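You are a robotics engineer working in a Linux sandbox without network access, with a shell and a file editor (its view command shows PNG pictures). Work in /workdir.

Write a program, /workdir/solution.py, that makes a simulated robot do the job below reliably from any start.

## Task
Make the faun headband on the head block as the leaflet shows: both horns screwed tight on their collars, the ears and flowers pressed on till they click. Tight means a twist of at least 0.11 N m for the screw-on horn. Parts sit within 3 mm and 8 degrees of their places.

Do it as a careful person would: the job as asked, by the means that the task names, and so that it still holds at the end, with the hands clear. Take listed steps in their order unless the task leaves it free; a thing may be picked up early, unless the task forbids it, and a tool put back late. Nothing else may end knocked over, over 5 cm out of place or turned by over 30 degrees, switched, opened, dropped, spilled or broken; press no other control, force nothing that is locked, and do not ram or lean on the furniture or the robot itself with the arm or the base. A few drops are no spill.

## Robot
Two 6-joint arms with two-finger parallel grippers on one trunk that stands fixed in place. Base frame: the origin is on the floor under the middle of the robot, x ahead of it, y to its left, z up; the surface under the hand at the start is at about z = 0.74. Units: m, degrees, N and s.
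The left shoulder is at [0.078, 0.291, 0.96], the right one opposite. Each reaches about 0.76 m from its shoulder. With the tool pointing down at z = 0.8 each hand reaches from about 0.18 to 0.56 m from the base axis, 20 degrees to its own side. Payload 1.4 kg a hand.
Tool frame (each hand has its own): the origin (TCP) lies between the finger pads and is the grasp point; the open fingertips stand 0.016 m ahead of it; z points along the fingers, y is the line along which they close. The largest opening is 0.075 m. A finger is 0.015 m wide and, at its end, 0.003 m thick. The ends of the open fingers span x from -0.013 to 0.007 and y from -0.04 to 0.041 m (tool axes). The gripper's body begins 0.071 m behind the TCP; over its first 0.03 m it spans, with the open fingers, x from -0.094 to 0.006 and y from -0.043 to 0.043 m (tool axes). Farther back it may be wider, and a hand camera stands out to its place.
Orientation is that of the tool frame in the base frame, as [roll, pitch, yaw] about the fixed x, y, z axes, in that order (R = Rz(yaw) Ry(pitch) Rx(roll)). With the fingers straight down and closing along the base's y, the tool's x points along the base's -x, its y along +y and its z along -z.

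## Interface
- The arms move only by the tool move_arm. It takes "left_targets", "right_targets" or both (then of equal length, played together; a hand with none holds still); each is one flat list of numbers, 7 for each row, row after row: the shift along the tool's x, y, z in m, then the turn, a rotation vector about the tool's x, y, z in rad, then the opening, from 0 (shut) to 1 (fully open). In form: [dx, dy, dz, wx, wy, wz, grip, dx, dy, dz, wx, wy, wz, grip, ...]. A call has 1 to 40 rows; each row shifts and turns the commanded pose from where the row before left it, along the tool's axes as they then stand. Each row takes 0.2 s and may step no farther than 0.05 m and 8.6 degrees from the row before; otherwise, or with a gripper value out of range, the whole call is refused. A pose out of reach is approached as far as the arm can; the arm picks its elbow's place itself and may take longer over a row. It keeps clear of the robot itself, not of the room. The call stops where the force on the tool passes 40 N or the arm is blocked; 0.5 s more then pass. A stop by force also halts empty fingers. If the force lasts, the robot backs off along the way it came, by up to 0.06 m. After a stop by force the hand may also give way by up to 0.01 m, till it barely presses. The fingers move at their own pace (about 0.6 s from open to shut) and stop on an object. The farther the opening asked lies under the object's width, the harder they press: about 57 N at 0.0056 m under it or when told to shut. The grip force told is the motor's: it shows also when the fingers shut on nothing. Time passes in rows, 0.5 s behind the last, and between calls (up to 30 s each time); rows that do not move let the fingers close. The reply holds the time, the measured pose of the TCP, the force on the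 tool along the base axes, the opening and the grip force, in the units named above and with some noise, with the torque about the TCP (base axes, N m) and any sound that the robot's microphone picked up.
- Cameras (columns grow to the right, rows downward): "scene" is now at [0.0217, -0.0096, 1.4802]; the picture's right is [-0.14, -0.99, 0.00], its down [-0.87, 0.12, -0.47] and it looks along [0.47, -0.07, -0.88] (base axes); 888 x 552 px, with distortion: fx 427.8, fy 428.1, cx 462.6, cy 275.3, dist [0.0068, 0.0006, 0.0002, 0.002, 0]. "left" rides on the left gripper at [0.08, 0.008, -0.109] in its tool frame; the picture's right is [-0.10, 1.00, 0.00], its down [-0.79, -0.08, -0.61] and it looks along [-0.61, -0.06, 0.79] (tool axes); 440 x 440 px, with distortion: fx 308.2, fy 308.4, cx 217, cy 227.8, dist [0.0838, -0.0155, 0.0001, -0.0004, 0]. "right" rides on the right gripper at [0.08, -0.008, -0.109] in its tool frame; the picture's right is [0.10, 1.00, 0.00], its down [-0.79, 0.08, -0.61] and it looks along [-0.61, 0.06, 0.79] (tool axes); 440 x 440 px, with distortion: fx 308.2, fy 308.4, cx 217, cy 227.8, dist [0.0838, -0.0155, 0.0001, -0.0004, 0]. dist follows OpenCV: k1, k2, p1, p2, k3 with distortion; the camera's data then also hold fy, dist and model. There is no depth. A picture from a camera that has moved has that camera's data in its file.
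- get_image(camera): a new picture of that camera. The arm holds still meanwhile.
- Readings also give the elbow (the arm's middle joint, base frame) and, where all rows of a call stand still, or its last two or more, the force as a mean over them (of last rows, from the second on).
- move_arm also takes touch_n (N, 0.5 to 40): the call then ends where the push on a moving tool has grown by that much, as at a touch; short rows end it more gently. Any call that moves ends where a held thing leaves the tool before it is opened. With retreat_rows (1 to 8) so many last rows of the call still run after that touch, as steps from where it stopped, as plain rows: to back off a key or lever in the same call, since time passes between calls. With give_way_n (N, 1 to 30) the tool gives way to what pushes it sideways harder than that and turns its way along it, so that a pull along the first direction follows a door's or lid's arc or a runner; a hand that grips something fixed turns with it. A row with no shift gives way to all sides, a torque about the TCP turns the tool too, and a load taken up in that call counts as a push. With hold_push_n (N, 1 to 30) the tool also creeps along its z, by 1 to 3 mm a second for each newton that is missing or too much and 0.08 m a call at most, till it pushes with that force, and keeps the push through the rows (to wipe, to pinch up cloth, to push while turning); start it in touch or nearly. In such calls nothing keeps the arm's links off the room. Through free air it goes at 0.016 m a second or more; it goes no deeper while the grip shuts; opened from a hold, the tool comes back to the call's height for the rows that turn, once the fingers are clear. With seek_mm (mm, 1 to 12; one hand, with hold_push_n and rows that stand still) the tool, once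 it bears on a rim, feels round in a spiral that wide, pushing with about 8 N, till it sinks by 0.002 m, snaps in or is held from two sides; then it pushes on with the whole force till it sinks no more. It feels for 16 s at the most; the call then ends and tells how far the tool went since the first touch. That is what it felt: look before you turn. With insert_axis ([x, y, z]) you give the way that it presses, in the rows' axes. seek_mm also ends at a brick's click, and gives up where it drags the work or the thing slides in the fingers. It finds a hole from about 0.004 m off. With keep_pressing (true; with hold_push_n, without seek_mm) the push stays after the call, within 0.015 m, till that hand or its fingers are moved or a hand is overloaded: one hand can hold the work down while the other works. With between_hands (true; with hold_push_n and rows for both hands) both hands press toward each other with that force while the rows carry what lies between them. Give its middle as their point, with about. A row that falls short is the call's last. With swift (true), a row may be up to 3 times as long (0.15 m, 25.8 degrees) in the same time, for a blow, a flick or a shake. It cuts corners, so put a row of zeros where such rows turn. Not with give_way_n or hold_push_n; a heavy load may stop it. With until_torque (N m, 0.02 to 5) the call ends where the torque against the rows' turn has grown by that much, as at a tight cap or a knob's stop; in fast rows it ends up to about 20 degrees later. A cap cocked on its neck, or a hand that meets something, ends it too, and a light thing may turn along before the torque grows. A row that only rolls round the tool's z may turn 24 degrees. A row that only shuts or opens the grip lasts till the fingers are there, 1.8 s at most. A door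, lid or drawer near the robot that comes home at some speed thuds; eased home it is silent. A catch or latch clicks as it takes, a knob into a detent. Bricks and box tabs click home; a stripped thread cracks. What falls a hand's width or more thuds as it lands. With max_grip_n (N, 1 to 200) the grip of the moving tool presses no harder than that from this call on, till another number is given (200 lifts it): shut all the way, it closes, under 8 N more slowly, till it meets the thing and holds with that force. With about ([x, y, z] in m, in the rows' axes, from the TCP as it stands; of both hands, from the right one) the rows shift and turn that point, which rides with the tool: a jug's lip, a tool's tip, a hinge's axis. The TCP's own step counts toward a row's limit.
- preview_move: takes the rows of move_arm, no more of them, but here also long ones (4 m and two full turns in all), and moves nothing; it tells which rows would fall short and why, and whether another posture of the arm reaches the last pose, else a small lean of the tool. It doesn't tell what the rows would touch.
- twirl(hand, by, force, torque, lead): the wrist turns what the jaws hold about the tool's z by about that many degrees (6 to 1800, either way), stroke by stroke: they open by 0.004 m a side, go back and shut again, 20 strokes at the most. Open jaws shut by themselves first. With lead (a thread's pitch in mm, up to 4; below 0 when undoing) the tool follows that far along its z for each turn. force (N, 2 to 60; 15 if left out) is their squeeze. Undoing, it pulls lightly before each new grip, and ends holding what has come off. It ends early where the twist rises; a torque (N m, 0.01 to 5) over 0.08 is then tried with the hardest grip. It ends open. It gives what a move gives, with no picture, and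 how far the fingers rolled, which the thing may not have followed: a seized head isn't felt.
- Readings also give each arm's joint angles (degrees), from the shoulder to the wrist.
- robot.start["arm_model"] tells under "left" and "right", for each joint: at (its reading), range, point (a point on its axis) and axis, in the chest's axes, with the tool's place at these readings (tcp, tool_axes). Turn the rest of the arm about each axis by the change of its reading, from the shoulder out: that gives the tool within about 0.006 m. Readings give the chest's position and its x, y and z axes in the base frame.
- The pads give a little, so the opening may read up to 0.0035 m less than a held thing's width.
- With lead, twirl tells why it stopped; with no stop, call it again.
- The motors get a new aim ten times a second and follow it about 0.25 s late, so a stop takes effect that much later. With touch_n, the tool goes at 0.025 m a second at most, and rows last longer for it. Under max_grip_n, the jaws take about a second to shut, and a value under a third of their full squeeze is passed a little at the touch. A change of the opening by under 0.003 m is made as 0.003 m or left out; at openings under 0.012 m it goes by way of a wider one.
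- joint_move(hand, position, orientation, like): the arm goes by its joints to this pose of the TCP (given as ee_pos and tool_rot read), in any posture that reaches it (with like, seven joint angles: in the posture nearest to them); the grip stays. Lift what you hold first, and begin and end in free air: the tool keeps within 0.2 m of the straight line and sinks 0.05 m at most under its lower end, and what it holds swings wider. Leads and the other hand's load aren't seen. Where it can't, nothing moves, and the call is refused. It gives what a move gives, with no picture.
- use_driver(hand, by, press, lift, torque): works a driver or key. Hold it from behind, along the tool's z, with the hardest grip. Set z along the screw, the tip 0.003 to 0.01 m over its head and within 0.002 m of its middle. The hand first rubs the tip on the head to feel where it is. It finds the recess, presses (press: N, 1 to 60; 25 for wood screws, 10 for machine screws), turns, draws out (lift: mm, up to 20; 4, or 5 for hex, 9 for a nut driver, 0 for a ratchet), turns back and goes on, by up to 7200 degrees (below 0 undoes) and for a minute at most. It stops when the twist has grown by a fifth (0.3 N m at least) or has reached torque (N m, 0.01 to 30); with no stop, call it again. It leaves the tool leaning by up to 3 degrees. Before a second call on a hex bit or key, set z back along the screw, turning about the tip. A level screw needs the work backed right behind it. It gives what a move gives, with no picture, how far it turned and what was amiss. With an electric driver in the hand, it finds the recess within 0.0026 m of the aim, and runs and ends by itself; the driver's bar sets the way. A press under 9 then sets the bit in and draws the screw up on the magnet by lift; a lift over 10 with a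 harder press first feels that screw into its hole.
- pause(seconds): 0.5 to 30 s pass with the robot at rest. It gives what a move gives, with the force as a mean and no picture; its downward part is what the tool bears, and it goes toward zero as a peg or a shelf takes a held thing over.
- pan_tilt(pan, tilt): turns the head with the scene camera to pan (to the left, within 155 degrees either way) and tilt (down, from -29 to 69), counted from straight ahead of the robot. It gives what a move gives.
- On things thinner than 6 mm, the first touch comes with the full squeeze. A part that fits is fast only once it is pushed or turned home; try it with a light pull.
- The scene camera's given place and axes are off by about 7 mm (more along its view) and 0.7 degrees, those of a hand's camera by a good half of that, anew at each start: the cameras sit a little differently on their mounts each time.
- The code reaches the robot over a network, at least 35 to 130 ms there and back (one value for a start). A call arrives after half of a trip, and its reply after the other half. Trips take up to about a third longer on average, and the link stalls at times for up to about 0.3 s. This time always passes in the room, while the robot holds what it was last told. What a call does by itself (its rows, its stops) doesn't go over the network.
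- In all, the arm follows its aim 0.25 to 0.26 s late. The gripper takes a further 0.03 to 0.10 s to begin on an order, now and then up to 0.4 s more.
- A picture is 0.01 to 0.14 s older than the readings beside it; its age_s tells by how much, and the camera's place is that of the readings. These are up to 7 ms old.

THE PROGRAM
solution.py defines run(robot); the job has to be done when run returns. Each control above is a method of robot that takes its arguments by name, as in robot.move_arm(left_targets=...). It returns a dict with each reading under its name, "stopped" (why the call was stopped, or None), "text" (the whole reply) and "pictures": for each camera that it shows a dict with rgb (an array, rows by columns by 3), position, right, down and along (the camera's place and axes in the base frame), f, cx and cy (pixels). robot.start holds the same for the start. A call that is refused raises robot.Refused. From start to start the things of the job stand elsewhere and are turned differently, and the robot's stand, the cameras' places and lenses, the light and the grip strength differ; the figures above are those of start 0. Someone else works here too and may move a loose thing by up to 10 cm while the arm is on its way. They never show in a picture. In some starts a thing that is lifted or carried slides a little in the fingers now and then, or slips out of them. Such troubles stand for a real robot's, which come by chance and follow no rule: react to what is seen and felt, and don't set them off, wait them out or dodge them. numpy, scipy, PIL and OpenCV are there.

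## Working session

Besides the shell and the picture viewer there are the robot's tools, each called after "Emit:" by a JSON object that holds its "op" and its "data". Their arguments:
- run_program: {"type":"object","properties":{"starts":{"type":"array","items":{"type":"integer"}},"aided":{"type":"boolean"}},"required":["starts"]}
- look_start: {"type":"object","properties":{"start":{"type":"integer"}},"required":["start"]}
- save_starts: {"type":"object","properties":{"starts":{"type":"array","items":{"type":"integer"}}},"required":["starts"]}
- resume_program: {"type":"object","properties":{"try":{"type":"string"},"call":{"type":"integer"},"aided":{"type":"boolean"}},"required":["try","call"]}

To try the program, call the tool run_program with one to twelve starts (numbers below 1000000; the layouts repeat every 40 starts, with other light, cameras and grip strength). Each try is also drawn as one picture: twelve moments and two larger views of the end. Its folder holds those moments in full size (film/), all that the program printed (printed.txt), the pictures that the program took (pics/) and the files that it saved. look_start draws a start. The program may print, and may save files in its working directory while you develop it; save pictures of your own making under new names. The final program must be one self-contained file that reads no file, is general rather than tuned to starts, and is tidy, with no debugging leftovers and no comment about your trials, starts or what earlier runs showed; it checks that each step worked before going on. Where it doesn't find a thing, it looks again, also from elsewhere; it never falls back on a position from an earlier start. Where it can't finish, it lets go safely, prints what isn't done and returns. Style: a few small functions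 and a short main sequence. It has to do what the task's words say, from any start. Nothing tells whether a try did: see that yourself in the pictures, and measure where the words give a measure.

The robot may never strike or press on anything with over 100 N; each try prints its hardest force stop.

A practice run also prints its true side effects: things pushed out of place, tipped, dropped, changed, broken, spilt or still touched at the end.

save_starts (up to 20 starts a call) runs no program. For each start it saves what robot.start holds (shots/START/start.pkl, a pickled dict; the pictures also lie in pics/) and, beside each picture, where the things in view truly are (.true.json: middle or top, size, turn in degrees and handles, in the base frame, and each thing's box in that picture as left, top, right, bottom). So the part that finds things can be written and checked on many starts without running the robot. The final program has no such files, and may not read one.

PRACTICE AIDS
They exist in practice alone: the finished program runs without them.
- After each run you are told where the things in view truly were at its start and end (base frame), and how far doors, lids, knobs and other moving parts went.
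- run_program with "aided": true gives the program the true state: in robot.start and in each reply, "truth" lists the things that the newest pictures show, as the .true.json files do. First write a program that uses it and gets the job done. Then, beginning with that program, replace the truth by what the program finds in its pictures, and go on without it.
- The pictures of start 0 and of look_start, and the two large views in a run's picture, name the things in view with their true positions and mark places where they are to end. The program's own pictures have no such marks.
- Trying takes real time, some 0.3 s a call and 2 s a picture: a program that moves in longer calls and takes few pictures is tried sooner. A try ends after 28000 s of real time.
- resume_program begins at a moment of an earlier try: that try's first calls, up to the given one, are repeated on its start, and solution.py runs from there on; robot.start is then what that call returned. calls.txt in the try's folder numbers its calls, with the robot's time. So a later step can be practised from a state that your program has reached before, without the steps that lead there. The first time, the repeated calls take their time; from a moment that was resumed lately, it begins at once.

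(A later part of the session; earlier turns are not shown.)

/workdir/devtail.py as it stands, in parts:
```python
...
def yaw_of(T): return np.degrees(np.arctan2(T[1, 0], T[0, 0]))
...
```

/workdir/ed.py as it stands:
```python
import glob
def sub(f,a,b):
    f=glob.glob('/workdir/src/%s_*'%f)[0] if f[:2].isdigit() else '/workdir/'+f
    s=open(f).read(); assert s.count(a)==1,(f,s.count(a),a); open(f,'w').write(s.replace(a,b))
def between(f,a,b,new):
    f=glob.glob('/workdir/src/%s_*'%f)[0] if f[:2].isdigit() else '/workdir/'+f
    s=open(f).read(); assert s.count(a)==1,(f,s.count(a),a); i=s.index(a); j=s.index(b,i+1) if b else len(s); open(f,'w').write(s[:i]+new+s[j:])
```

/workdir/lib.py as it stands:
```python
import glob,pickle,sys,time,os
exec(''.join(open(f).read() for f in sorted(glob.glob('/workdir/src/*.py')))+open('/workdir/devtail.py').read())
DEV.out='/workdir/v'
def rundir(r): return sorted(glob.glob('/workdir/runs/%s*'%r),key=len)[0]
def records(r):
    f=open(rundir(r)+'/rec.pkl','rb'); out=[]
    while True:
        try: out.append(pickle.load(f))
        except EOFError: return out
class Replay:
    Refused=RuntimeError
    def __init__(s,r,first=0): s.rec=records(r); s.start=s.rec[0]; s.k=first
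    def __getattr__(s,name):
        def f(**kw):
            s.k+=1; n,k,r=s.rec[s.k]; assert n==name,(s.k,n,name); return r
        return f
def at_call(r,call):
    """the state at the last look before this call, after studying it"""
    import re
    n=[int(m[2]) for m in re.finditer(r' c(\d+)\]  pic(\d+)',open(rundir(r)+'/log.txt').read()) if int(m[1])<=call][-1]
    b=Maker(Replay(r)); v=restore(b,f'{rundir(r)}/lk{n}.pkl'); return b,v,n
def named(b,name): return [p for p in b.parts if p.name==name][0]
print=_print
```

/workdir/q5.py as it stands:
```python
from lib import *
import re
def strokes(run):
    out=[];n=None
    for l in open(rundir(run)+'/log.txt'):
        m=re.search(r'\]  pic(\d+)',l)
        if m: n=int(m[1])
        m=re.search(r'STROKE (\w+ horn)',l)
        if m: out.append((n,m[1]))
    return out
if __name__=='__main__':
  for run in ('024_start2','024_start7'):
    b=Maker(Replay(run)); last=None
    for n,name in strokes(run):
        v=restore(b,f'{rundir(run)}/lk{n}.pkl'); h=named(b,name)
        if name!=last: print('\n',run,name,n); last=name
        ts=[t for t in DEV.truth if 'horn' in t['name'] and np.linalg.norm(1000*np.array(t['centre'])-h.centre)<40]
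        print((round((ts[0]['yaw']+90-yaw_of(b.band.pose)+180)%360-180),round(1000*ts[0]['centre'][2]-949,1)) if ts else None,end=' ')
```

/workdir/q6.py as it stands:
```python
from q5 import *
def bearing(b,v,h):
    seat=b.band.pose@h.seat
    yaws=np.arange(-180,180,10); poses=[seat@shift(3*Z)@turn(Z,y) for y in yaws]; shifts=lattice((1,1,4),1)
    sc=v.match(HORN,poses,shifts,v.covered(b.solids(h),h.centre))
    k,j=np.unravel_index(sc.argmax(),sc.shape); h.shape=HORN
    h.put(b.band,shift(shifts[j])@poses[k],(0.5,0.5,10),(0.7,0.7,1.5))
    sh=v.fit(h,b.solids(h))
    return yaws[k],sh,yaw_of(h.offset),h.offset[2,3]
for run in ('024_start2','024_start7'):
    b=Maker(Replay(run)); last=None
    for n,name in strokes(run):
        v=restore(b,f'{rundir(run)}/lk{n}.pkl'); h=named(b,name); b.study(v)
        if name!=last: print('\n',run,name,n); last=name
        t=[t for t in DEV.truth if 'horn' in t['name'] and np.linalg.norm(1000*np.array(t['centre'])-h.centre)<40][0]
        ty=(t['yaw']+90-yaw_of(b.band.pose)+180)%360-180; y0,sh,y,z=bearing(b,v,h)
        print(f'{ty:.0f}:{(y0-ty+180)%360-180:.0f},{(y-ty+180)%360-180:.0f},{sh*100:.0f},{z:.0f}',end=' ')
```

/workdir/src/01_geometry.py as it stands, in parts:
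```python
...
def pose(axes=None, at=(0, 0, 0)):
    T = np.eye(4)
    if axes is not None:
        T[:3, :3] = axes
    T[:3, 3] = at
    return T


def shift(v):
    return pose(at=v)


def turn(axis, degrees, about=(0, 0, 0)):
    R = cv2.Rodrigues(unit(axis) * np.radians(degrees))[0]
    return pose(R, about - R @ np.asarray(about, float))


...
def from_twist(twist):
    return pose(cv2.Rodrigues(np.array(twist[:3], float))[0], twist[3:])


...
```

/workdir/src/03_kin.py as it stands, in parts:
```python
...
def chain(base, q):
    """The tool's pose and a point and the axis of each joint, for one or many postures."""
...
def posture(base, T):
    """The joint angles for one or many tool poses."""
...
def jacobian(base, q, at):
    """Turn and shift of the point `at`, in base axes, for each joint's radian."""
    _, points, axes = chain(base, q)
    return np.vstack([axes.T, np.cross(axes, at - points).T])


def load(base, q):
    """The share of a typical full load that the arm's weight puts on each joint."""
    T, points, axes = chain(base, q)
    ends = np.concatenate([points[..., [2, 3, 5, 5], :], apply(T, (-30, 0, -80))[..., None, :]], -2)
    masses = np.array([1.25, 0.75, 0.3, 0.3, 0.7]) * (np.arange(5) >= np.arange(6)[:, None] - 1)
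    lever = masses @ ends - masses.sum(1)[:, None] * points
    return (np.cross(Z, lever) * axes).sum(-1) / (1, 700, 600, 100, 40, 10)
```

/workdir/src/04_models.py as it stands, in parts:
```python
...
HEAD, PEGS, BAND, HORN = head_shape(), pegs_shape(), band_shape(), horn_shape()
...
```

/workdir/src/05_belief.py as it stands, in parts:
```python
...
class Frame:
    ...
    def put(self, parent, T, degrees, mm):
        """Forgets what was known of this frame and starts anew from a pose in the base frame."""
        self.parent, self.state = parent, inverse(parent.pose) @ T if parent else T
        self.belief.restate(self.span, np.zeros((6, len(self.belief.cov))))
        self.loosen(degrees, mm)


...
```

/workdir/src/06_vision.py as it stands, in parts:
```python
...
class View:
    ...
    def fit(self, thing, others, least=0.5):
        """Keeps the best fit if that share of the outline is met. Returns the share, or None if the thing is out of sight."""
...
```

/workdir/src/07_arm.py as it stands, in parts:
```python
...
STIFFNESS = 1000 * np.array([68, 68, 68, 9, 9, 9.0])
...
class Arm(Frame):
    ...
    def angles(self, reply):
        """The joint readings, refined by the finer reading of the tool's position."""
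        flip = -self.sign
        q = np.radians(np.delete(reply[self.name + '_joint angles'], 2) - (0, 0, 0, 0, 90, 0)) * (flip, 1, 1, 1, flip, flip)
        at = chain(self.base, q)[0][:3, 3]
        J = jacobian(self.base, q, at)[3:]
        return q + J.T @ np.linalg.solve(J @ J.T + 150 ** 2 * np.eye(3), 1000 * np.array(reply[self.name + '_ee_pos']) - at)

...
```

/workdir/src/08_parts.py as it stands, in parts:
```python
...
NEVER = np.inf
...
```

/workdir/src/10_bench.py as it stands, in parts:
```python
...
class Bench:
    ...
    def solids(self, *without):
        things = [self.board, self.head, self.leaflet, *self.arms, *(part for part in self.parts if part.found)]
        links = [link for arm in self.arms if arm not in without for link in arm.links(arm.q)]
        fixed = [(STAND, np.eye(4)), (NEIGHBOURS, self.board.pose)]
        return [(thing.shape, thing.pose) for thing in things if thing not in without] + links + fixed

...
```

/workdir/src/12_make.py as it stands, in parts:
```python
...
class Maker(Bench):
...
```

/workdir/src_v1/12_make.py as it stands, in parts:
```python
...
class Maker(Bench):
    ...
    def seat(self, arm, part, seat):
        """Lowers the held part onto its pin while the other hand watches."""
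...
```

View /workdir/v/m.png

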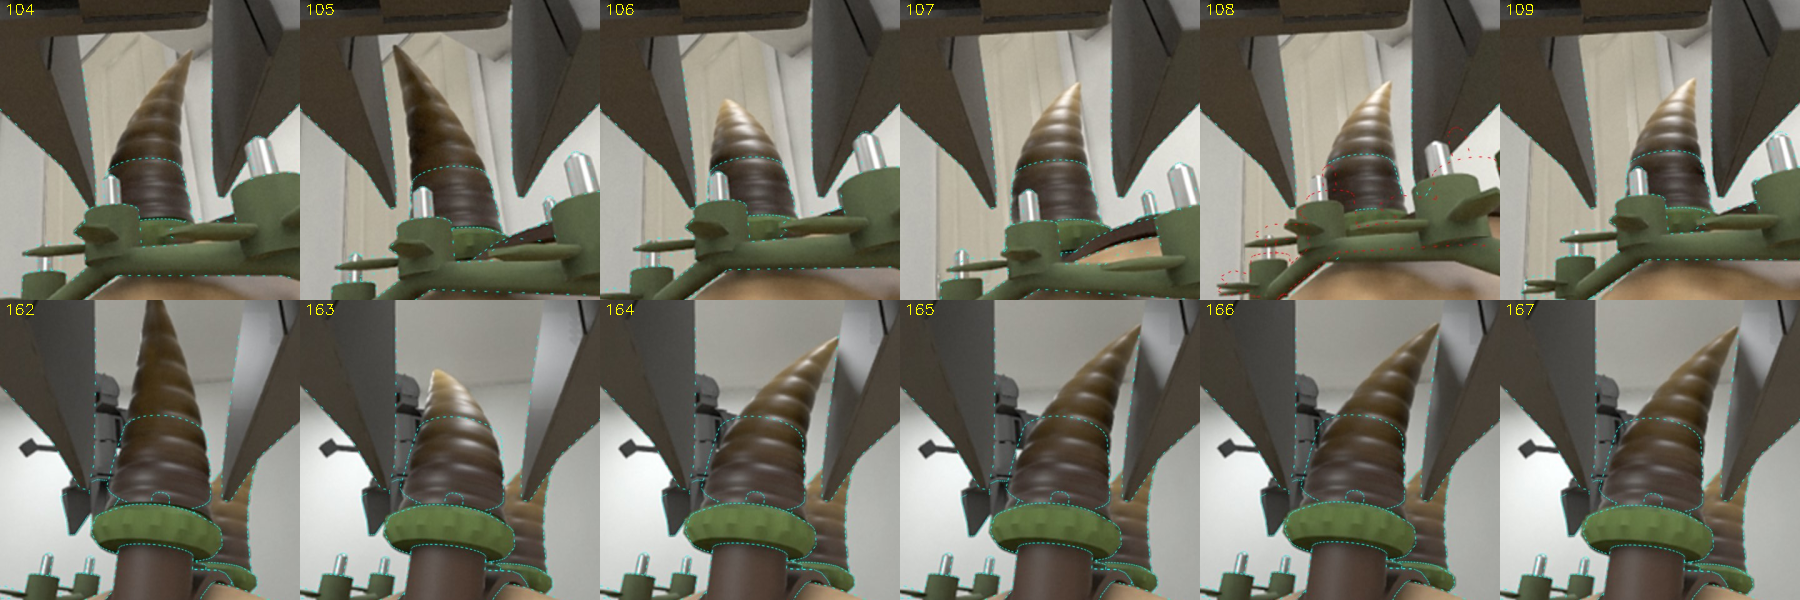

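```bash
cd /workdir && python - <<'E'
from ed import *
between('q6.py','def bearing','for run in','''def bearing(b,v,h):
    h.shape=HORN
    def fit_from(yaw,least=NEVER):
        h.put(b.band,b.band.pose@h.seat@shift(3*Z)@turn(Z,yaw),(0.3,0.3,10),(0.3,0.3,2.5))
        return v.fit(h,b.solids(h),least) or 0
    ys=range(-180,180,30); sc=[fit_from(y) for y in ys]; y0=ys[np.argmax(sc)]
    sh=fit_from(y0,0.5)
    return y0,sh,yaw_of(h.offset),100*max(s for s,y in zip(sc,ys) if abs((y-y0+180)%360-180)>60)
''')
sub('q6.py','{(y0-ty+180)%360-180:.0f},','')
E
time python q6.py
```

```text
 024_start2 left horn 92
173:5,89,68 49:7,80,54 -69:-9,84,69 177:5,94,71 52:5,82,59 -69:-9,86,69 177:4,91,59 52:6,81,57 -69:-8,84,67 177:5,89,62 52:6,82,58 -68:-9,82,58 179:3,89,58 53:5,84,53 -68:-8,80,65 177:1,89,63 55:4,81,58 -3:3,87,46 -3:3,86,49 -3:3,86,46 -3:3,84,45 -3:3,88,47 -3:3,86,51 -3:3,87,46 -3:2,86,45 -3:3,86,48 
 024_start2 right horn 139
136:-11,77,54 5:30,74,51 -128:3,84,62 98:-1,75,56 -36:-0,82,57 -164:6,80,60 66:1,77,56 -56:1,82,56 178:1,80,47 46:6,75,50 -86:2,82,63 148:-1,82,44 18:9,78,46 -108:0,73,63 118:3,83,48 1:1,77,54 -3:-0,73,54 -3:4,70,60 -3:6,68,52 -4:14,71,50 -5:3,74,52 
 024_start7 left horn 90
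176:2,86,62 57:5,88,76 -65:-2,88,71 -178:3,93,70 59:4,81,58 -62:-9,86,67 -178:2,93,69 61:3,78,59 -64:-7,89,73 -175:2,94,62 61:3,81,56 -63:-7,86,69 -177:-1,87,62 60:3,84,51 -61:3,87,51 -173:1,94,60 62:2,86,58 -1:-0,91,55 -4:5,93,56 -1:2,88,61 -1:2,89,58 -1:2,85,49 -1:2,86,51 -2:2,87,49 -2:3,90,57 -2:2,91,62 -1:2,85,51 
 024_start7 right horn 149
149:-2,81,48 19:-15,78,65 -110:0,71,63 123:1,79,46 -6:-3,86,60 -136:6,75,69 96:-4,70,45 -32:-1,87,63 -162:-15,77,42 69:0,70,53 -58:1,85,70 172:-5,77,40 42:9,74,44 -89:1,85,67 144:-1,84,47 14:-4,73,56 -1:-5,82,54 -1:-5,84,55 -1:-5,84,56 -1:-5,82,55 -2:-6,79,66 -1:-3,88,57 -2:-7,76,66 -1:-4,85,58 -2:-5,83,61 -2:-4,78,61 
real	4m51.727s
user	7m54.315s
sys	0m8.191s
```

```bash
cd /workdir && cat > q7.py <<'E'
from lib import *
def moves(run,side):
    R=records(run); b=Maker(Replay(run)); a=b.arms[side=='right']; aim=a.aim; prev=a.read; out=[]
    for k,(n,kw,r) in enumerate(R[1:],1):
        if n=='get_image' or isinstance(r,str): continue
        aims=[]
        if n=='joint_move' and kw['hand']==side: aim=pose(Rotation.from_euler('xyz',kw['orientation'],degrees=True).as_matrix(),1000*np.array(kw['position']))
        for row in np.reshape(kw.get(side+'_targets',[]),(-1,7)):
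            aim=aim@from_twist([*row[3:6],*row[:3]*1000]); aims.append(aim)
        q=a.angles(r)
        if len(aims)>3 and not r['stopped']: out.append(dict(k=k,aims=posture(a.base,np.array(aims)),q=q,prev=prev,load=load(a.base,q),F=r[side+'_ft_force'],M=r[side+'_wrist_torque'],base=a.base))
        prev=q
    return out
if __name__=='__main__':
  for run in sys.argv[1:]:
    for side in ('left','right'):
        M=moves(run,side); X=[];Y=[]
        for m in M:
            J=jacobian(m['base'],m['q'],chain(m['base'],m['q'])[0][:3,3]); X.append(-J.T@np.r_[1000*np.array(m['M']),m['F']]/STIFFNESS); Y.append(m['aims'][-1]-m['q'])
        X,Y=np.degrees(X),np.degrees(Y); ks=np.array([m['k'] for m in M])
        print(run,side,'slope',np.array([np.polyfit(np.diff(Y[:,j]),np.diff(X[:,j]),1)[0] for j in range(6)]))
        for part in np.array_split(np.flatnonzero(ks<1600),5): print('  ',ks[part[0]],np.median((Y-X)[part],0),'sd',(Y-X)[part].std(0))
E
python q7.py 024_start7 024_start2 | tr -s ' '
```

```text
024_start7 left slope [1.19 0.96 0.55 0.77 0.69 0.16]
 2 [ 0.16 -0.02 -0.02 0.62 -0.03 0.36] sd [0.75 0.39 0.84 3.18 0.95 1.09]
 319 [ 0.16 -0.2 0.16 1.38 -0.56 0.26] sd [1. 0.46 1.16 2.75 1.33 1.36]
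 812 [-0.19 -0.63 -0.53 1.24 -0.26 0.39] sd [0.56 0.5 0.81 3.35 0.79 0.61]
 1223 [-0.5 -0.37 -0. 2.15 0.08 0.31] sd [0.24 0.41 0.56 2.9 0.72 0.35]
 1374 [-0.52 -0.59 -0.37 0.57 -0.01 0.41] sd [0.25 0.33 0.49 2.03 0.68 0.29]
024_start7 right slope [ 0.28 0.28 0.11 -0.01 0.26 0.44]
 5 [ 0.09 0.06 0.01 1.23 -0.2 0.08] sd [0.38 0.49 0.73 3.64 0.94 0.62]
 497 [-0.88 -0.12 -1.28 -1.5 1.17 -1.58] sd [1.58 1.27 2.6 5.44 3.81 1.84]
 653 [ 0.02 0.04 -0.15 0.47 -0.16 -0.2 ] sd [1.08 1.04 1.73 4.7 2.58 1.51]
 910 [-0.3 0.09 -1.34 -4.37 0.1 0.73] sd [0.54 1.1 1.54 8.77 0.67 1.78]
 1105 [-0.17 0.35 -0.32 0.26 0.07 -0.25] sd [0.27 0.48 0.83 4.05 0.66 0.5 ]
024_start2 left slope [ 0.18 0.31 0.7 -0.5 0.38 0.22]
 2 [ 0.15 -0.16 -0.39 0.51 -0.07 0.12] sd [0.87 0.85 1.41 4.51 1.11 1.26]
 644 [ 1.11 0.69 -2.48 1.62 -3.78 1.64] sd [0.46 0.49 0.59 2.58 2.24 0.58]
 923 [ 0.99 0.53 -2.29 1.42 -3.21 1.49] sd [0.37 0.28 0.32 1.62 1.6 0.4 ]
 1148 [ 0.97 0.56 -2.37 1.45 -3.03 1.36] sd [0.35 0.25 0.29 1.55 1.64 0.38]
 1371 [ 0.97 0.72 -2.46 1.48 -3.18 1.47] sd [0.37 0.3 0.33 1.59 1.58 0.44]
024_start2 right slope [1.21 0.9 0.37 1.07 1.13 0.23]
 5 [0.06 0.04 0.11 0.23 0.15 0.12] sd [0.36 0.54 0.64 3.64 0.81 0.48]
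 141 [-0.08 0.1 -0.27 -1.24 0.08 -0.02] sd [0.3 0.57 0.69 3.77 0.74 0.63]
 443 [-0.17 0.32 -0.14 0.54 0.03 0.03] sd [1.3 0.61 0.9 3.61 2.35 1.38]
 520 [-0.55 0.14 -0.04 0.45 0.32 -0.35] sd [1.23 0.59 0.9 3.66 1.79 1.18]
 588 [ 0.04 0.08 -0.01 -0.2 0.19 -0.38] sd [0.55 0.67 1.2 3.8 0.9 0.49]
```

```bash
cd /workdir && wc -l src/*.py && cat src/07_arm.py
```

```text
   91 src/01_geometry.py
   83 src/02_shape.py
   64 src/03_kin.py
  124 src/04_models.py
   89 src/05_belief.py
  238 src/06_vision.py
   72 src/06x_find.py
  210 src/07_arm.py
  162 src/08_parts.py
   85 src/09_space.py
  239 src/10_bench.py
  155 src/11_plan.py
  288 src/12_make.py
   13 src/13_run.py
 1913 total


# ---------------------------------------------------------------- one arm

FULL_OPENING, PAD, PALM = 75.0, np.array([0.5, 0, 7.0]), np.array([-11, 0, -96.0])
STIFFNESS = 1000 * np.array([68, 68, 68, 9, 9, 9.0])
# How far a joint lags its command: friction, friction under load, sag under load, constant.
LAG = np.radians([(0.42, 0.33, 0.3, 0.52, 0.55, 0.62), (0, 0.62, 0.62, 0.3, 0.3, 0), [0] * 6, [0] * 6]).T
# How far a joint may be off its reading: constant, two waves, flex under load, two kinds of play, local rest.
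SKEW = np.radians(np.outer([2.2, 1.5, 1.5, 0.6, 0.2, 0.1, 0.13], np.ones(6)))
USUAL = np.radians([0, 35, 90, 30, 0, 0])
JOINT_SETS = np.array(list(itertools.product((0, 1), repeat=6)))


class Arm(Frame):
    """An arm as a frame at its tool. Joint angles are true ones; only `read` and `aim` are the motors'."""

    def __init__(self, robot, belief, side):
        self.robot, self.name, self.sign = robot, side, 1 if side == 'left' else -1
        joints = robot.start['arm_model'][side]['point']
        self.base = 1000 * (np.r_[joints[0][:2], joints[1][2]] + robot.start['chest position'])
        super().__init__(belief, None, np.zeros(SKEW.shape), np.diag(SKEW.ravel() ** 2))
        self.other, self.heading, self.grip, self.heard = None, np.zeros(6), 1.0, ''
        self.lag_weight, self.lag_sum = np.tile(np.eye(4), (6, 1, 1)), LAG.copy()
        self.read = self.angles(robot.start)
        self.take_readings(robot.start)
        self.aim, self.aim_known = chain(self.base, self.read)[0], False
        self.camera = Camera(belief, self, inverse(self.aim) @ camera_pose(robot.start['pictures'][side]), spread(0.3, 3), side)

    def angles(self, reply):
        """The joint readings, refined by the finer reading of the tool's position."""
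        flip = -self.sign
        q = np.radians(np.delete(reply[self.name + '_joint angles'], 2) - (0, 0, 0, 0, 90, 0)) * (flip, 1, 1, 1, flip, flip)
        at = chain(self.base, q)[0][:3, 3]
        J = jacobian(self.base, q, at)[3:]
        return q + J.T @ np.linalg.solve(J @ J.T + 150 ** 2 * np.eye(3), 1000 * np.array(reply[self.name + '_ee_pos']) - at)

    def take_readings(self, reply):
        before, self.read = self.read, self.angles(reply)
        travel = np.degrees(self.read - before)
        self.heading = np.clip(self.heading + travel * 8, -1, 1)
        self.opening = 1000 * max(reply[self.name + '_width'], 0)
        self.shape = hand_shape(round(self.opening * 4) / 4)
        kept = np.ones(SKEW.shape)
        kept[-1] = np.exp(-np.linalg.norm(travel) / 25)
        self.state = self.state * kept
        slope = np.eye(kept.size, len(self.belief.cov), self.span.start) * kept.reshape(-1, 1)
        self.belief.restate(self.span, slope, np.diag((SKEW ** 2 * (1 - kept ** 2)).ravel()))
        self.terms = self.skew_terms(self.read, self.heading)
        self.correct(self.state, np.zeros(SKEW.size))

    def skew_terms(self, read, heading):
        loads, away = load(self.base, read), read - USUAL
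        borne = np.tanh(loads / 0.1)
        return np.array([np.ones(6), np.sin(away), np.cos(away) - 1, loads, borne, heading * (1 - abs(borne)), np.ones(6)])

    def correct(self, state, step):
        self.state = state + step.reshape(SKEW.shape)
        self.q = self.read + (self.state * self.terms).sum(0)
        self.tool, self.joints, _ = chain(self.base, self.q)

    @property
    def pose(self):
        return self.tool

    @property
    def clicked(self):
        return 'snap' in self.heard or 'click' in self.heard

    def slope(self):
        J = np.kron(np.eye(2), self.tool[:3, :3].T) @ jacobian(self.base, self.q, self.tool[:3, 3])
        slope = np.zeros((6, len(self.belief.cov)))
        slope[:, self.span] = (J[:, None] * self.terms).reshape(6, -1)
        return slope

    def links(self, q):
        across, joints = spin(2, q[0])[:, 1], chain(self.base, q)[1]
        return [(shape, pose(np.c_[np.cross(across, unit(b - a)), across, unit(b - a)], a))
                for shape, a, b in zip(LINKS, joints[1:], joints[2:])]

    def solids(self, postures):
        return [solid for q in postures for solid in [(self.shape, chain(self.base, q)[0]), *self.links(q)]]

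    def lag_terms(self, read, heading):
        loads = load(self.base, read)
        return np.array([heading, heading * abs(loads), loads, np.ones(6)]).T

    def command(self, q, heading=np.zeros(6), effort=0):
        """The aim that takes joints which move in these directions to q, and has them exert these torques there."""
        read = q
        for _ in range(3):
            read = q - (self.state * self.skew_terms(read, np.where(heading, heading, self.heading))).sum(0)
        lag = np.linalg.solve(self.lag_weight, self.lag_sum[..., None])[..., 0]
        return read + (lag * self.lag_terms(read, heading)).sum(1) + effort / STIFFNESS

    def effort(self, q, point, force):
        """The joint torques for a force at a point of the tool."""
        return jacobian(self.base, q, apply(chain(self.base, q)[0], point))[3:].T @ force

    def call(self, control, **arguments):
        reply = control(**arguments)
        self.heard += ' '.join(line for line in reply['text'].lower().splitlines() if line.startswith('heard'))
        for arm in (self, self.other):
            arm.take_readings(reply)
        return reply

    def take_aim(self):
        """Makes the commanded pose known again, by commanding the present one."""
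        self.aim = chain(self.base, self.read)[0]
        self.aim_known = False
        with suppress(self.robot.Refused):
            self.call(self.robot.joint_move, hand=self.name, position=(self.aim[:3, 3] / 1000).tolist(),
                      orientation=Rotation.from_matrix(self.aim[:3, :3]).as_euler('xyz', degrees=True).tolist())
            self.aim_known = True

    def send(self, aims, **options):
        rows = []
        for aim in aims:
            last = posture(self.base, self.aim)
            jump = to_twist(inverse(self.aim) @ chain(self.base, aim)[0])
            count = int(max(np.linalg.norm(jump[:3]) / 0.14, np.linalg.norm(jump[3:]) / 45)) + 1
            for T in chain(self.base, np.linspace(last, aim, count + 1)[1:])[0]:
                step, self.aim = to_twist(inverse(self.aim) @ T), T
                rows.append([*step[3:] / 1000, *step[:3], self.grip])
        for k in range(0, len(rows), 40):
            reply = self.call(self.robot.move_arm, **{self.name + '_targets': np.ravel(rows[k:k + 40]).tolist()}, **options)
            if reply['stopped']:
                self.take_aim()
                raise Trouble(f"the {self.name} arm was stopped: {reply['stopped']}")
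            if 'out of reach' in reply['text']:
                return self.take_aim()

    def follow(self, path, pace=1.0, force=np.zeros(3), **options):
        """Moves through these postures with soft start and stop, leading each joint by its friction."""
        path = np.vstack([self.q, path])
        tools = chain(self.base, path)[0]
        jumps = [to_twist(inverse(a) @ b) for a, b in zip(tools, tools[1:])]
        done = np.cumsum([0] + [max(np.linalg.norm(j[:3]) / 0.12, np.linalg.norm(j[3:]) / 35, 1e-6) / pace for j in jumps])
        speed = np.convolve(np.ones(int(done[-1]) + 1), np.ones(3))
        marks = np.r_[0, np.cumsum(speed)] * done[-1] / speed.sum()
        steps = np.array([np.interp(marks, done, joint) for joint in path.T]).T
        headings = np.tanh(np.degrees(np.diff(steps, axis=0)) / 0.03)
        aims = [self.command(q, heading, self.effort(q, PAD, force)) for q, heading in zip(steps[1:], headings)]
        self.send([*aims, aims[-1], self.command(path[-1])], **options)
        moved = (abs(headings[-1]) > 0.95) & (np.degrees(abs(path[-1] - path[0])) > 1.5) & (not force.any())
        terms = self.lag_terms(self.read, headings[-1]) * moved[:, None]
        self.lag_weight += terms[:, :, None] * terms[:, None]
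        self.lag_sum += terms * np.clip(aims[-1] - self.read, -0.035, 0.035)[:, None]

    def line(self, target, pace=0.3, **options):
        """Moves the tool straight to a pose."""
        way = to_twist(inverse(self.pose) @ target)
        path = posture(self.base, np.array([self.pose @ from_twist(way * share) for share in np.linspace(0.2, 1, 5)]))
        if self.slack(path).min() < -8:
            raise Trouble(f'the {self.name} arm cannot reach that far')
        self.follow(path, pace, **options)

    def reading(self, q):
        """Roughly what the motors read in a posture."""
        return q - self.state[0] - self.state[1] * np.sin(q - USUAL) - self.state[2] * (np.cos(q - USUAL) - 1)

    def slack(self, q):
        """Degrees left to the nearest joint limit; below zero the posture is out of reach."""
        read = self.reading(q)
        return np.degrees(np.minimum(read - LIMITS[:, 0], LIMITS[:, 1] - read).min(-1))

    def spine(self, q):
        """Points along the arm, from its foot to the middle of the hand, where the robot itself takes them to be."""
        tools, joints, _ = chain(self.base, self.reading(q))
        limbs = [np.linspace(joints[:, k], joints[:, k + 1], 6, axis=1) for k in (1, 2)]
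        return np.concatenate([joints[:, :1] - 50 * Z, *limbs, joints[:, 4:], apply(tools, [PALM])], 1)

    def room(self, q, opening):
        """How far the robot takes the hand to be from its stand and from its own upper arm."""
        balls = apply(chain(self.base, self.reading(q))[0], hand_balls(opening))
        far = np.linalg.norm(balls - balls.clip(STAND.points[0], STAND.points[-1]), axis=-1)
        bulky = HAND_BALLS[:, 4] == 0
        far[:, bulky] = np.minimum(far[:, bulky], distances(balls[:, bulky], self.spine(q)[:, :7]).min(-1) - 42)
        return (far - HAND_BALLS[:, 3]).min(-1)

    def settle(self, target, point=(0, 0, 0), mm=(0.6, 0.6, 1.2), degrees=1.2, tries=10):
        """Nudges as few joints as possible against their friction till a point of the tool is in its place."""
        scale, extra = 1 / np.sqrt(np.diag(spread(degrees, mm))), np.zeros((3, 6))
        for _ in range(tries):
            at = apply(self.pose, point)
            miss = scale * np.r_[to_twist(target @ inverse(self.pose))[:3], apply(target, point) - at]
            if abs(miss).max() < 1:
                return True
            J = scale[:, None] * jacobian(self.base, self.q, at) * JOINT_SETS[:, None]
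            moves = np.linalg.solve(J.mT @ J + 300 * np.eye(6), J.mT @ miss[:, None])
            left = (((J @ moves)[..., 0] - miss) ** 2).sum(1) + (J ** 2).sum((1, 2)) * np.radians(0.1) ** 2
            move, before = moves[1:][left[1:].argmin(), :, 0], self.q
            heading = np.sign(move).astype(int)
            push = self.command(before + move, heading) + heading * extra[heading, range(6)]
            self.send([push] * 3 + [self.command(before + move)])
            short = (move - (self.q - before)) * heading
            extra[heading, range(6)] += np.where(short > 0.7 * abs(move), np.radians(0.2), 0.3 * short)
        return False

    def push(self, point, force, rows=6):
        """Builds up a force at a point of the tool through the joints' springs, holds it and lets go again."""
        effort, q = self.effort(self.q, point, force), self.q
        self.send([self.command(q, effort=effort * share) for share in [*np.linspace(0, 1, rows + 1)[1:], 1]])
        q = np.linspace(q, self.q - 0.12 * effort / STIFFNESS, 4)
        self.send([self.command(q[k], effort=effort * (3 - k) / 3) for k in (1, 2, 3)])

    def fingers(self, opening, force=40):
        before, self.grip = self.grip, float(np.clip(opening / FULL_OPENING, 0, 1))
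        if self.grip != before:
            self.call(self.robot.move_arm, **{self.name + '_targets': [0.0] * 6 + [self.grip]}, max_grip_n=force)
```

```bash
cd /workdir && cat src/12_make.py
```

```text
# ---------------------------------------------------------------- handling the parts

LIGHT_GRIP, FIRM_GRIP, TURNING_GAP = 10, 22, 48
TIGHT = 0.2  # N m


class Maker(Bench):
    def pinch(self, arm, part, tool, width, force):
        self.go(arm, part.pose @ tool @ shift(-BACK * Z), width + SPARE)
        if not self.look(arm.camera).shows(part) and part.parent is self.board:
            raise Trouble('it is not where it was')
        arm.line(part.pose @ tool @ shift(-3 * Z))
        self.look(arm.camera)
        arm.settle(part.pose @ tool, PAD, (1, 1, 0.7), 2, 5)
        arm.fingers(0, force)
        if not max(width - 7, 1) < arm.opening < width + 5:
            self.let_go(arm, width)
            raise Trouble('the fingers missed it')

    def grab(self, part):
        """Takes a part from the table or from the other hand."""
        (arm, tool, width), giver = Planner(self, part).first_grasp(), part.parent
        self.pinch(arm, part, tool, width, part.kind.squeeze)
        part.ride_on(arm)
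        part.state = shift(-Y * apply(part.state @ tool, PAD)) @ part.state
        part.loosen(3, 1)
        if giver is arm.other:
            self.let_go(giver)
            arm.line(arm.pose @ shift(-BACK * Z))
            self.park(giver)
        else:
            arm.line(shift(LIFT * Z) @ arm.pose)
        self.check_hold(arm, part)

    def let_go(self, arm, width=None):
        arm.fingers((width or arm.opening + 1.5) + SPARE)
        arm.line(arm.pose @ shift(-BACK * Z))

    def check_hold(self, arm, part):
        if arm.opening < 1:
            raise Trouble('it slipped out of the fingers')
        part.slide()
        self.look(arm.camera)

    def carry(self, arm, part):
        """Takes a held part to its seat, or to where it is gripped anew."""
        try:
            *_, end, where = Planner(self, part).plan(keep=True)[0]
        except Trouble:
            end, where = Planner(self, part).refuge(), 'table'
        if where == 'seat':
            self.set_on(arm, part, end)
        elif where == 'table':
            self.set_down(arm, part, end)
        else:
            self.go(arm, end @ inverse(part.state))
            self.check_hold(arm, part)
            self.peer(part.centre, [arm.camera.pose[:3, 3]], subject=part, busy=[arm.q])
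            self.grab(part)

    def set_down(self, arm, part, place):
        self.go(arm, shift(LIFT * Z) @ place @ inverse(part.state))
        self.check_hold(arm, part)
        arm.line(shift(-Z) @ place @ inverse(part.state), 0.15)
        part.ride_on(self.board)
        part.loosen(6, 2)
        part.tried.append(arm.pose)
        self.let_go(arm)

    def set_on(self, arm, part, seat):
        arm.heard = ''
        self.lower(arm, part, seat)
        if part.shape is HORN:
            self.first_turn(arm, part)
        elif part.kind.top and part.kind.turns:
            self.press(arm, part, 10 * Z)
        part.done = arm.clicked
        part.ride_on(part.host)
        self.let_go(arm)
        part.done |= self.is_home(part) and not part.kind.proud

    def lower(self, arm, part, seat):
        """Lowers the held part onto its pin while the other hand watches."""
        def above(rise):
            return part.host.pose @ shift(rise * Z) @ seat @ inverse(part.state)
        self.go(arm, above(part.stem + 15))
        self.check_hold(arm, part)
        tip = apply(part.host.pose @ seat, CROWN + 25 * Z if part is self.band else part.stem * Z)
        later = posture(arm.base, np.array([above(0), above(0) @ shift(-BACK * Z)]))
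        self.peer(tip, [arm.camera.pose[:3, 3]], subject=part, busy=[arm.q, *later])
        for _ in range(4):
            arm.line(above(part.stem + 4), 0.15)
            for _ in range(3):
                self.look_with_both()
                before = arm.q
                if arm.settle(above(part.stem + 2), part.state[:3, 3]) and before is arm.q:
                    break
            arm.line(above(part.kind.proud - 1), 0.08)
            self.jostle()
            part.loosen(2, 1)
            self.look_with_both()
            if part.on_pin:
                return
            arm.line(shift(6 * Z) @ arm.pose, 0.15)
            self.jostle()
        raise Trouble('it does not go onto its pin')

    def press(self, arm, part, point):
        """Pushes harder and harder, toward the band's feet so that it stays upright, till there is a click."""
        at = apply(self.band.offset @ part.seat, point)
        way = self.head.pose[:3, :3] @ unit(at.clip((-8, -70, 0), (8, 70, 0)) - at)
        for force in (14, 22, 30, 34):
            if not arm.clicked:
                arm.push(apply(inverse(arm.pose) @ part.pose, point), force * way)

    def poke(self, part):
        """Presses a part home with the shut fingertips."""
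        arm, tool, _ = Planner(self, part, part.kind.unhindered(touches(part.kind.top * Z))).touch()
        arm.heard = ''
        self.go(arm, part.pose @ shift(10 * Z) @ tool @ shift(-15 * Z), 0)
        self.look(arm.camera)
        arm.line(part.pose @ shift(3 * Z) @ tool)
        self.look(arm.camera)
        arm.settle(part.pose @ shift(2 * Z) @ tool, PAD, 1, 3, 5)
        arm.line(part.pose @ shift(-1.5 * Z) @ tool, 0.08)
        self.press(arm, part, part.kind.top * Z)
        part.done = arm.clicked
        arm.line(part.pose @ shift(10 * Z) @ tool @ shift(-15 * Z))
        part.done |= self.is_home(part)
        if not part.done:
            raise Trouble('it does not click')

    def upright(self, horn):
        """A horn's seat as it is when the band stands straight."""
        return self.band.pose @ turn(Y, -np.degrees(to_twist(self.band.offset)[1])) @ horn.seat

    def first_turn(self, arm, horn):
        """Starts the thread, so that the horn stays on when the fingers open."""
        self.park(arm.other)
        swings = np.array([turn(horn.pose[:3, 2], -degrees, horn.pose[:3, 3]) @ arm.pose for degrees in range(5, 91, 5)])
        free = np.minimum.accumulate(self.within_reach(arm, swings, self.space(arm, horn), 3))
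        if free[0]:
            arm.follow(posture(arm.base, swings[free]), 0.6, -2 * Z)

    def within_reach(self, arm, tools, space, slack):
        """At which tool poses there is room for the hand to open and to draw back."""
        there, back = posture(arm.base, np.array([tools, tools @ shift(-BACK * Z)]))
        gaps = np.minimum(space.clearance(arm, there, TURNING_GAP), space.clearance(arm, back, TURNING_GAP))
        return (arm.slack(there) > slack) & (arm.slack(back) > 0) & (gaps > 3)

    def arc(self, horn):
        """The arm and the tool poses, in the seat's frame, of the longest swing round a horn."""
        space, arcs = self.space(horn, *self.arms), []
        for arm, tilt in itertools.product(self.arms, (78, 84, 90)):
            tools = np.array([shift(19 * Z) @ downward(yaw, tilt) @ shift(-PAD) for yaw in range(130, -131, -5)])
            free = self.within_reach(arm, self.upright(horn) @ tools, space, 7)
            arcs += [(arm, tools[run[free[run]]]) for run in np.split(np.arange(len(tools)), np.flatnonzero(~free))]
        arm, tools = max(arcs, key=lambda arc: len(arc[1]))
        if len(tools) < 6:
            raise Trouble('there is no room to turn it')
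        return arm, tools

    def straddle(self, arm, horn, tool):
        self.go(arm, self.band.pose @ horn.seat @ tool @ shift(-BACK * Z), TURNING_GAP)
        self.look(arm.camera)
        arm.line(self.band.pose @ horn.seat @ tool)
        self.look(arm.camera)

    def stroke(self, arm, horn, tools, testing):
        """Swings round a horn with a light grip, after a firm try if `testing`. Tells whether the twist stopped the hand."""
        arm.settle(self.band.pose @ horn.seat @ tools[0], PAD, 1.2, 2, 3)
        arm.fingers(0, FIRM_GRIP if testing else LIGHT_GRIP)
        if abs(arm.opening - 30) > 6:
            self.let_go(arm, TURNING_GAP - SPARE)
            self.is_home(horn)
            raise Trouble('the fingers missed it')
        path, stopped = posture(arm.base, self.upright(horn) @ tools), True
        with suppress(Trouble):
            if testing:
                arm.follow(path[1:4], 0.15, -3 * Z, until_torque=TIGHT)
            stopped = False
            arm.follow(path[4 if testing else 1:], 0.8, -3 * Z, max_grip_n=LIGHT_GRIP)
        arm.fingers(TURNING_GAP)
        arm.follow(path[np.linalg.norm(path - arm.q, axis=1).argmin()::-1])
        horn.loosen(0.3, (0.2, 0.2, 1))
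        self.jostle()
        self.look(arm.camera)
        return stopped

    def screw(self, horn):
        """Turns a horn down its thread, a millimetre a turn, till the twist stops the hand twice in a row."""
        (arm, tools), stops = self.arc(horn), 0
        self.straddle(arm, horn, tools[0])
        horn.shape = SPINNING_HORN
        for left in np.arange(max(horn.offset[2, 3], 0), -3.5, -5 * (len(tools) - 1) / 360):
            stops = stops + 1 if self.stroke(arm, horn, tools, left < 0.5) else 0
            if stops == 2:
                break
        arm.line(arm.pose @ shift(-BACK * Z))
        horn.shape = HORN
        horn.put(self.band, self.band.pose @ horn.seat, (0.5, 0.5, 10), (0.3, 0.3, 2))
        horn.done = self.is_home(horn)
        if not horn.done:
            raise Trouble('it does not get tight')

    def is_home(self, part):
        """Looks how a part sits, now that the hand is off it; in doubt, from other sides too."""
        part.loosen(2, 1.5)
        self.jostle()
        views = self.look_with_both()
        while len(views) < 4 and not (part.on_pin and any(view.shows(part) for view in views)):
            views.append(self.peer(part.centre, [view.eye for view in views], subject=part))
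        if not part.done and not any(view.shows(part) for view in views):
            part.found = 0
        return bool(part.found and part.on_pin and part.offset[2, 3] < 2.5)

    def straighten(self):
        """Sets the band upright in its rests, by a horn."""
        band = self.band
        for horn in [part for part in self.parts if part.shape is HORN] * 3:
            self.peer(band.centre, [self.peer(band.centre, subject=band).eye], subject=band)
            if np.linalg.norm(apply(band.offset, CROWN) - CROWN) < 2.5:
                return
            try:
                arm, tool, width = Planner(self, horn).touch()
                self.pinch(arm, horn, tool, width, LIGHT_GRIP)
                target = self.upright(horn) @ horn.offset @ tool
                arm.line(target, 0.1)
                arm.settle(target, PAD, tries=4)
                band.state = band.seat
                band.loosen((0.5, 3, 1), 0.5, np.zeros(3))
                self.let_go(arm)
            except Trouble:
                self.recover()
        raise Trouble('the headband does not stand straight')

    def advance(self, part):
        """Does the next thing that a part needs."""
        if not part.found:
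            self.search(part)
        elif part.parent in self.arms:
            self.carry(part.parent, part)
        elif part.on_pin and part.kind.proud:
            (self.poke if part.kind.top else self.screw)(part)
        else:
            if part.parent is self.board:
                self.inspect(part)
            self.grab(part)

    def recover(self):
        """Draws the hands out of tight places and notes what they have lost."""
        for arm in self.arms:
            part = self.held(arm)
            if part and arm.opening < 1:
                part.ride_on(self.board)
                part.found, part = 0, None
            with suppress(Trouble):
                if part:
                    arm.line(shift(LIFT * Z) @ arm.pose)
                elif self.space(arm).clearance(arm, arm.q[None], arm.opening)[0] < 8:
                    self.let_go(arm)
        self.jostle()

    def fit_on(self, part):
        setbacks = 0
        for _ in range(40):
            if part.done:
                return
            try:
                self.advance(part)
            except Trouble as trouble:
                print(f'{part.name}: {trouble}')
                part.tried += [arm.pose for arm in self.arms]
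                self.recover()
                setbacks += 1
                if setbacks > 8:
                    break
        raise Trouble(f'the {part.name} could not be fitted')

    def clear_away(self):
        """Sets down what the hands still hold and takes them out of the way."""
        for arm in self.arms:
            with suppress(Trouble):
                if part := self.held(arm):
                    self.set_down(arm, part, Planner(self, part).refuge())
                self.park(arm)
```

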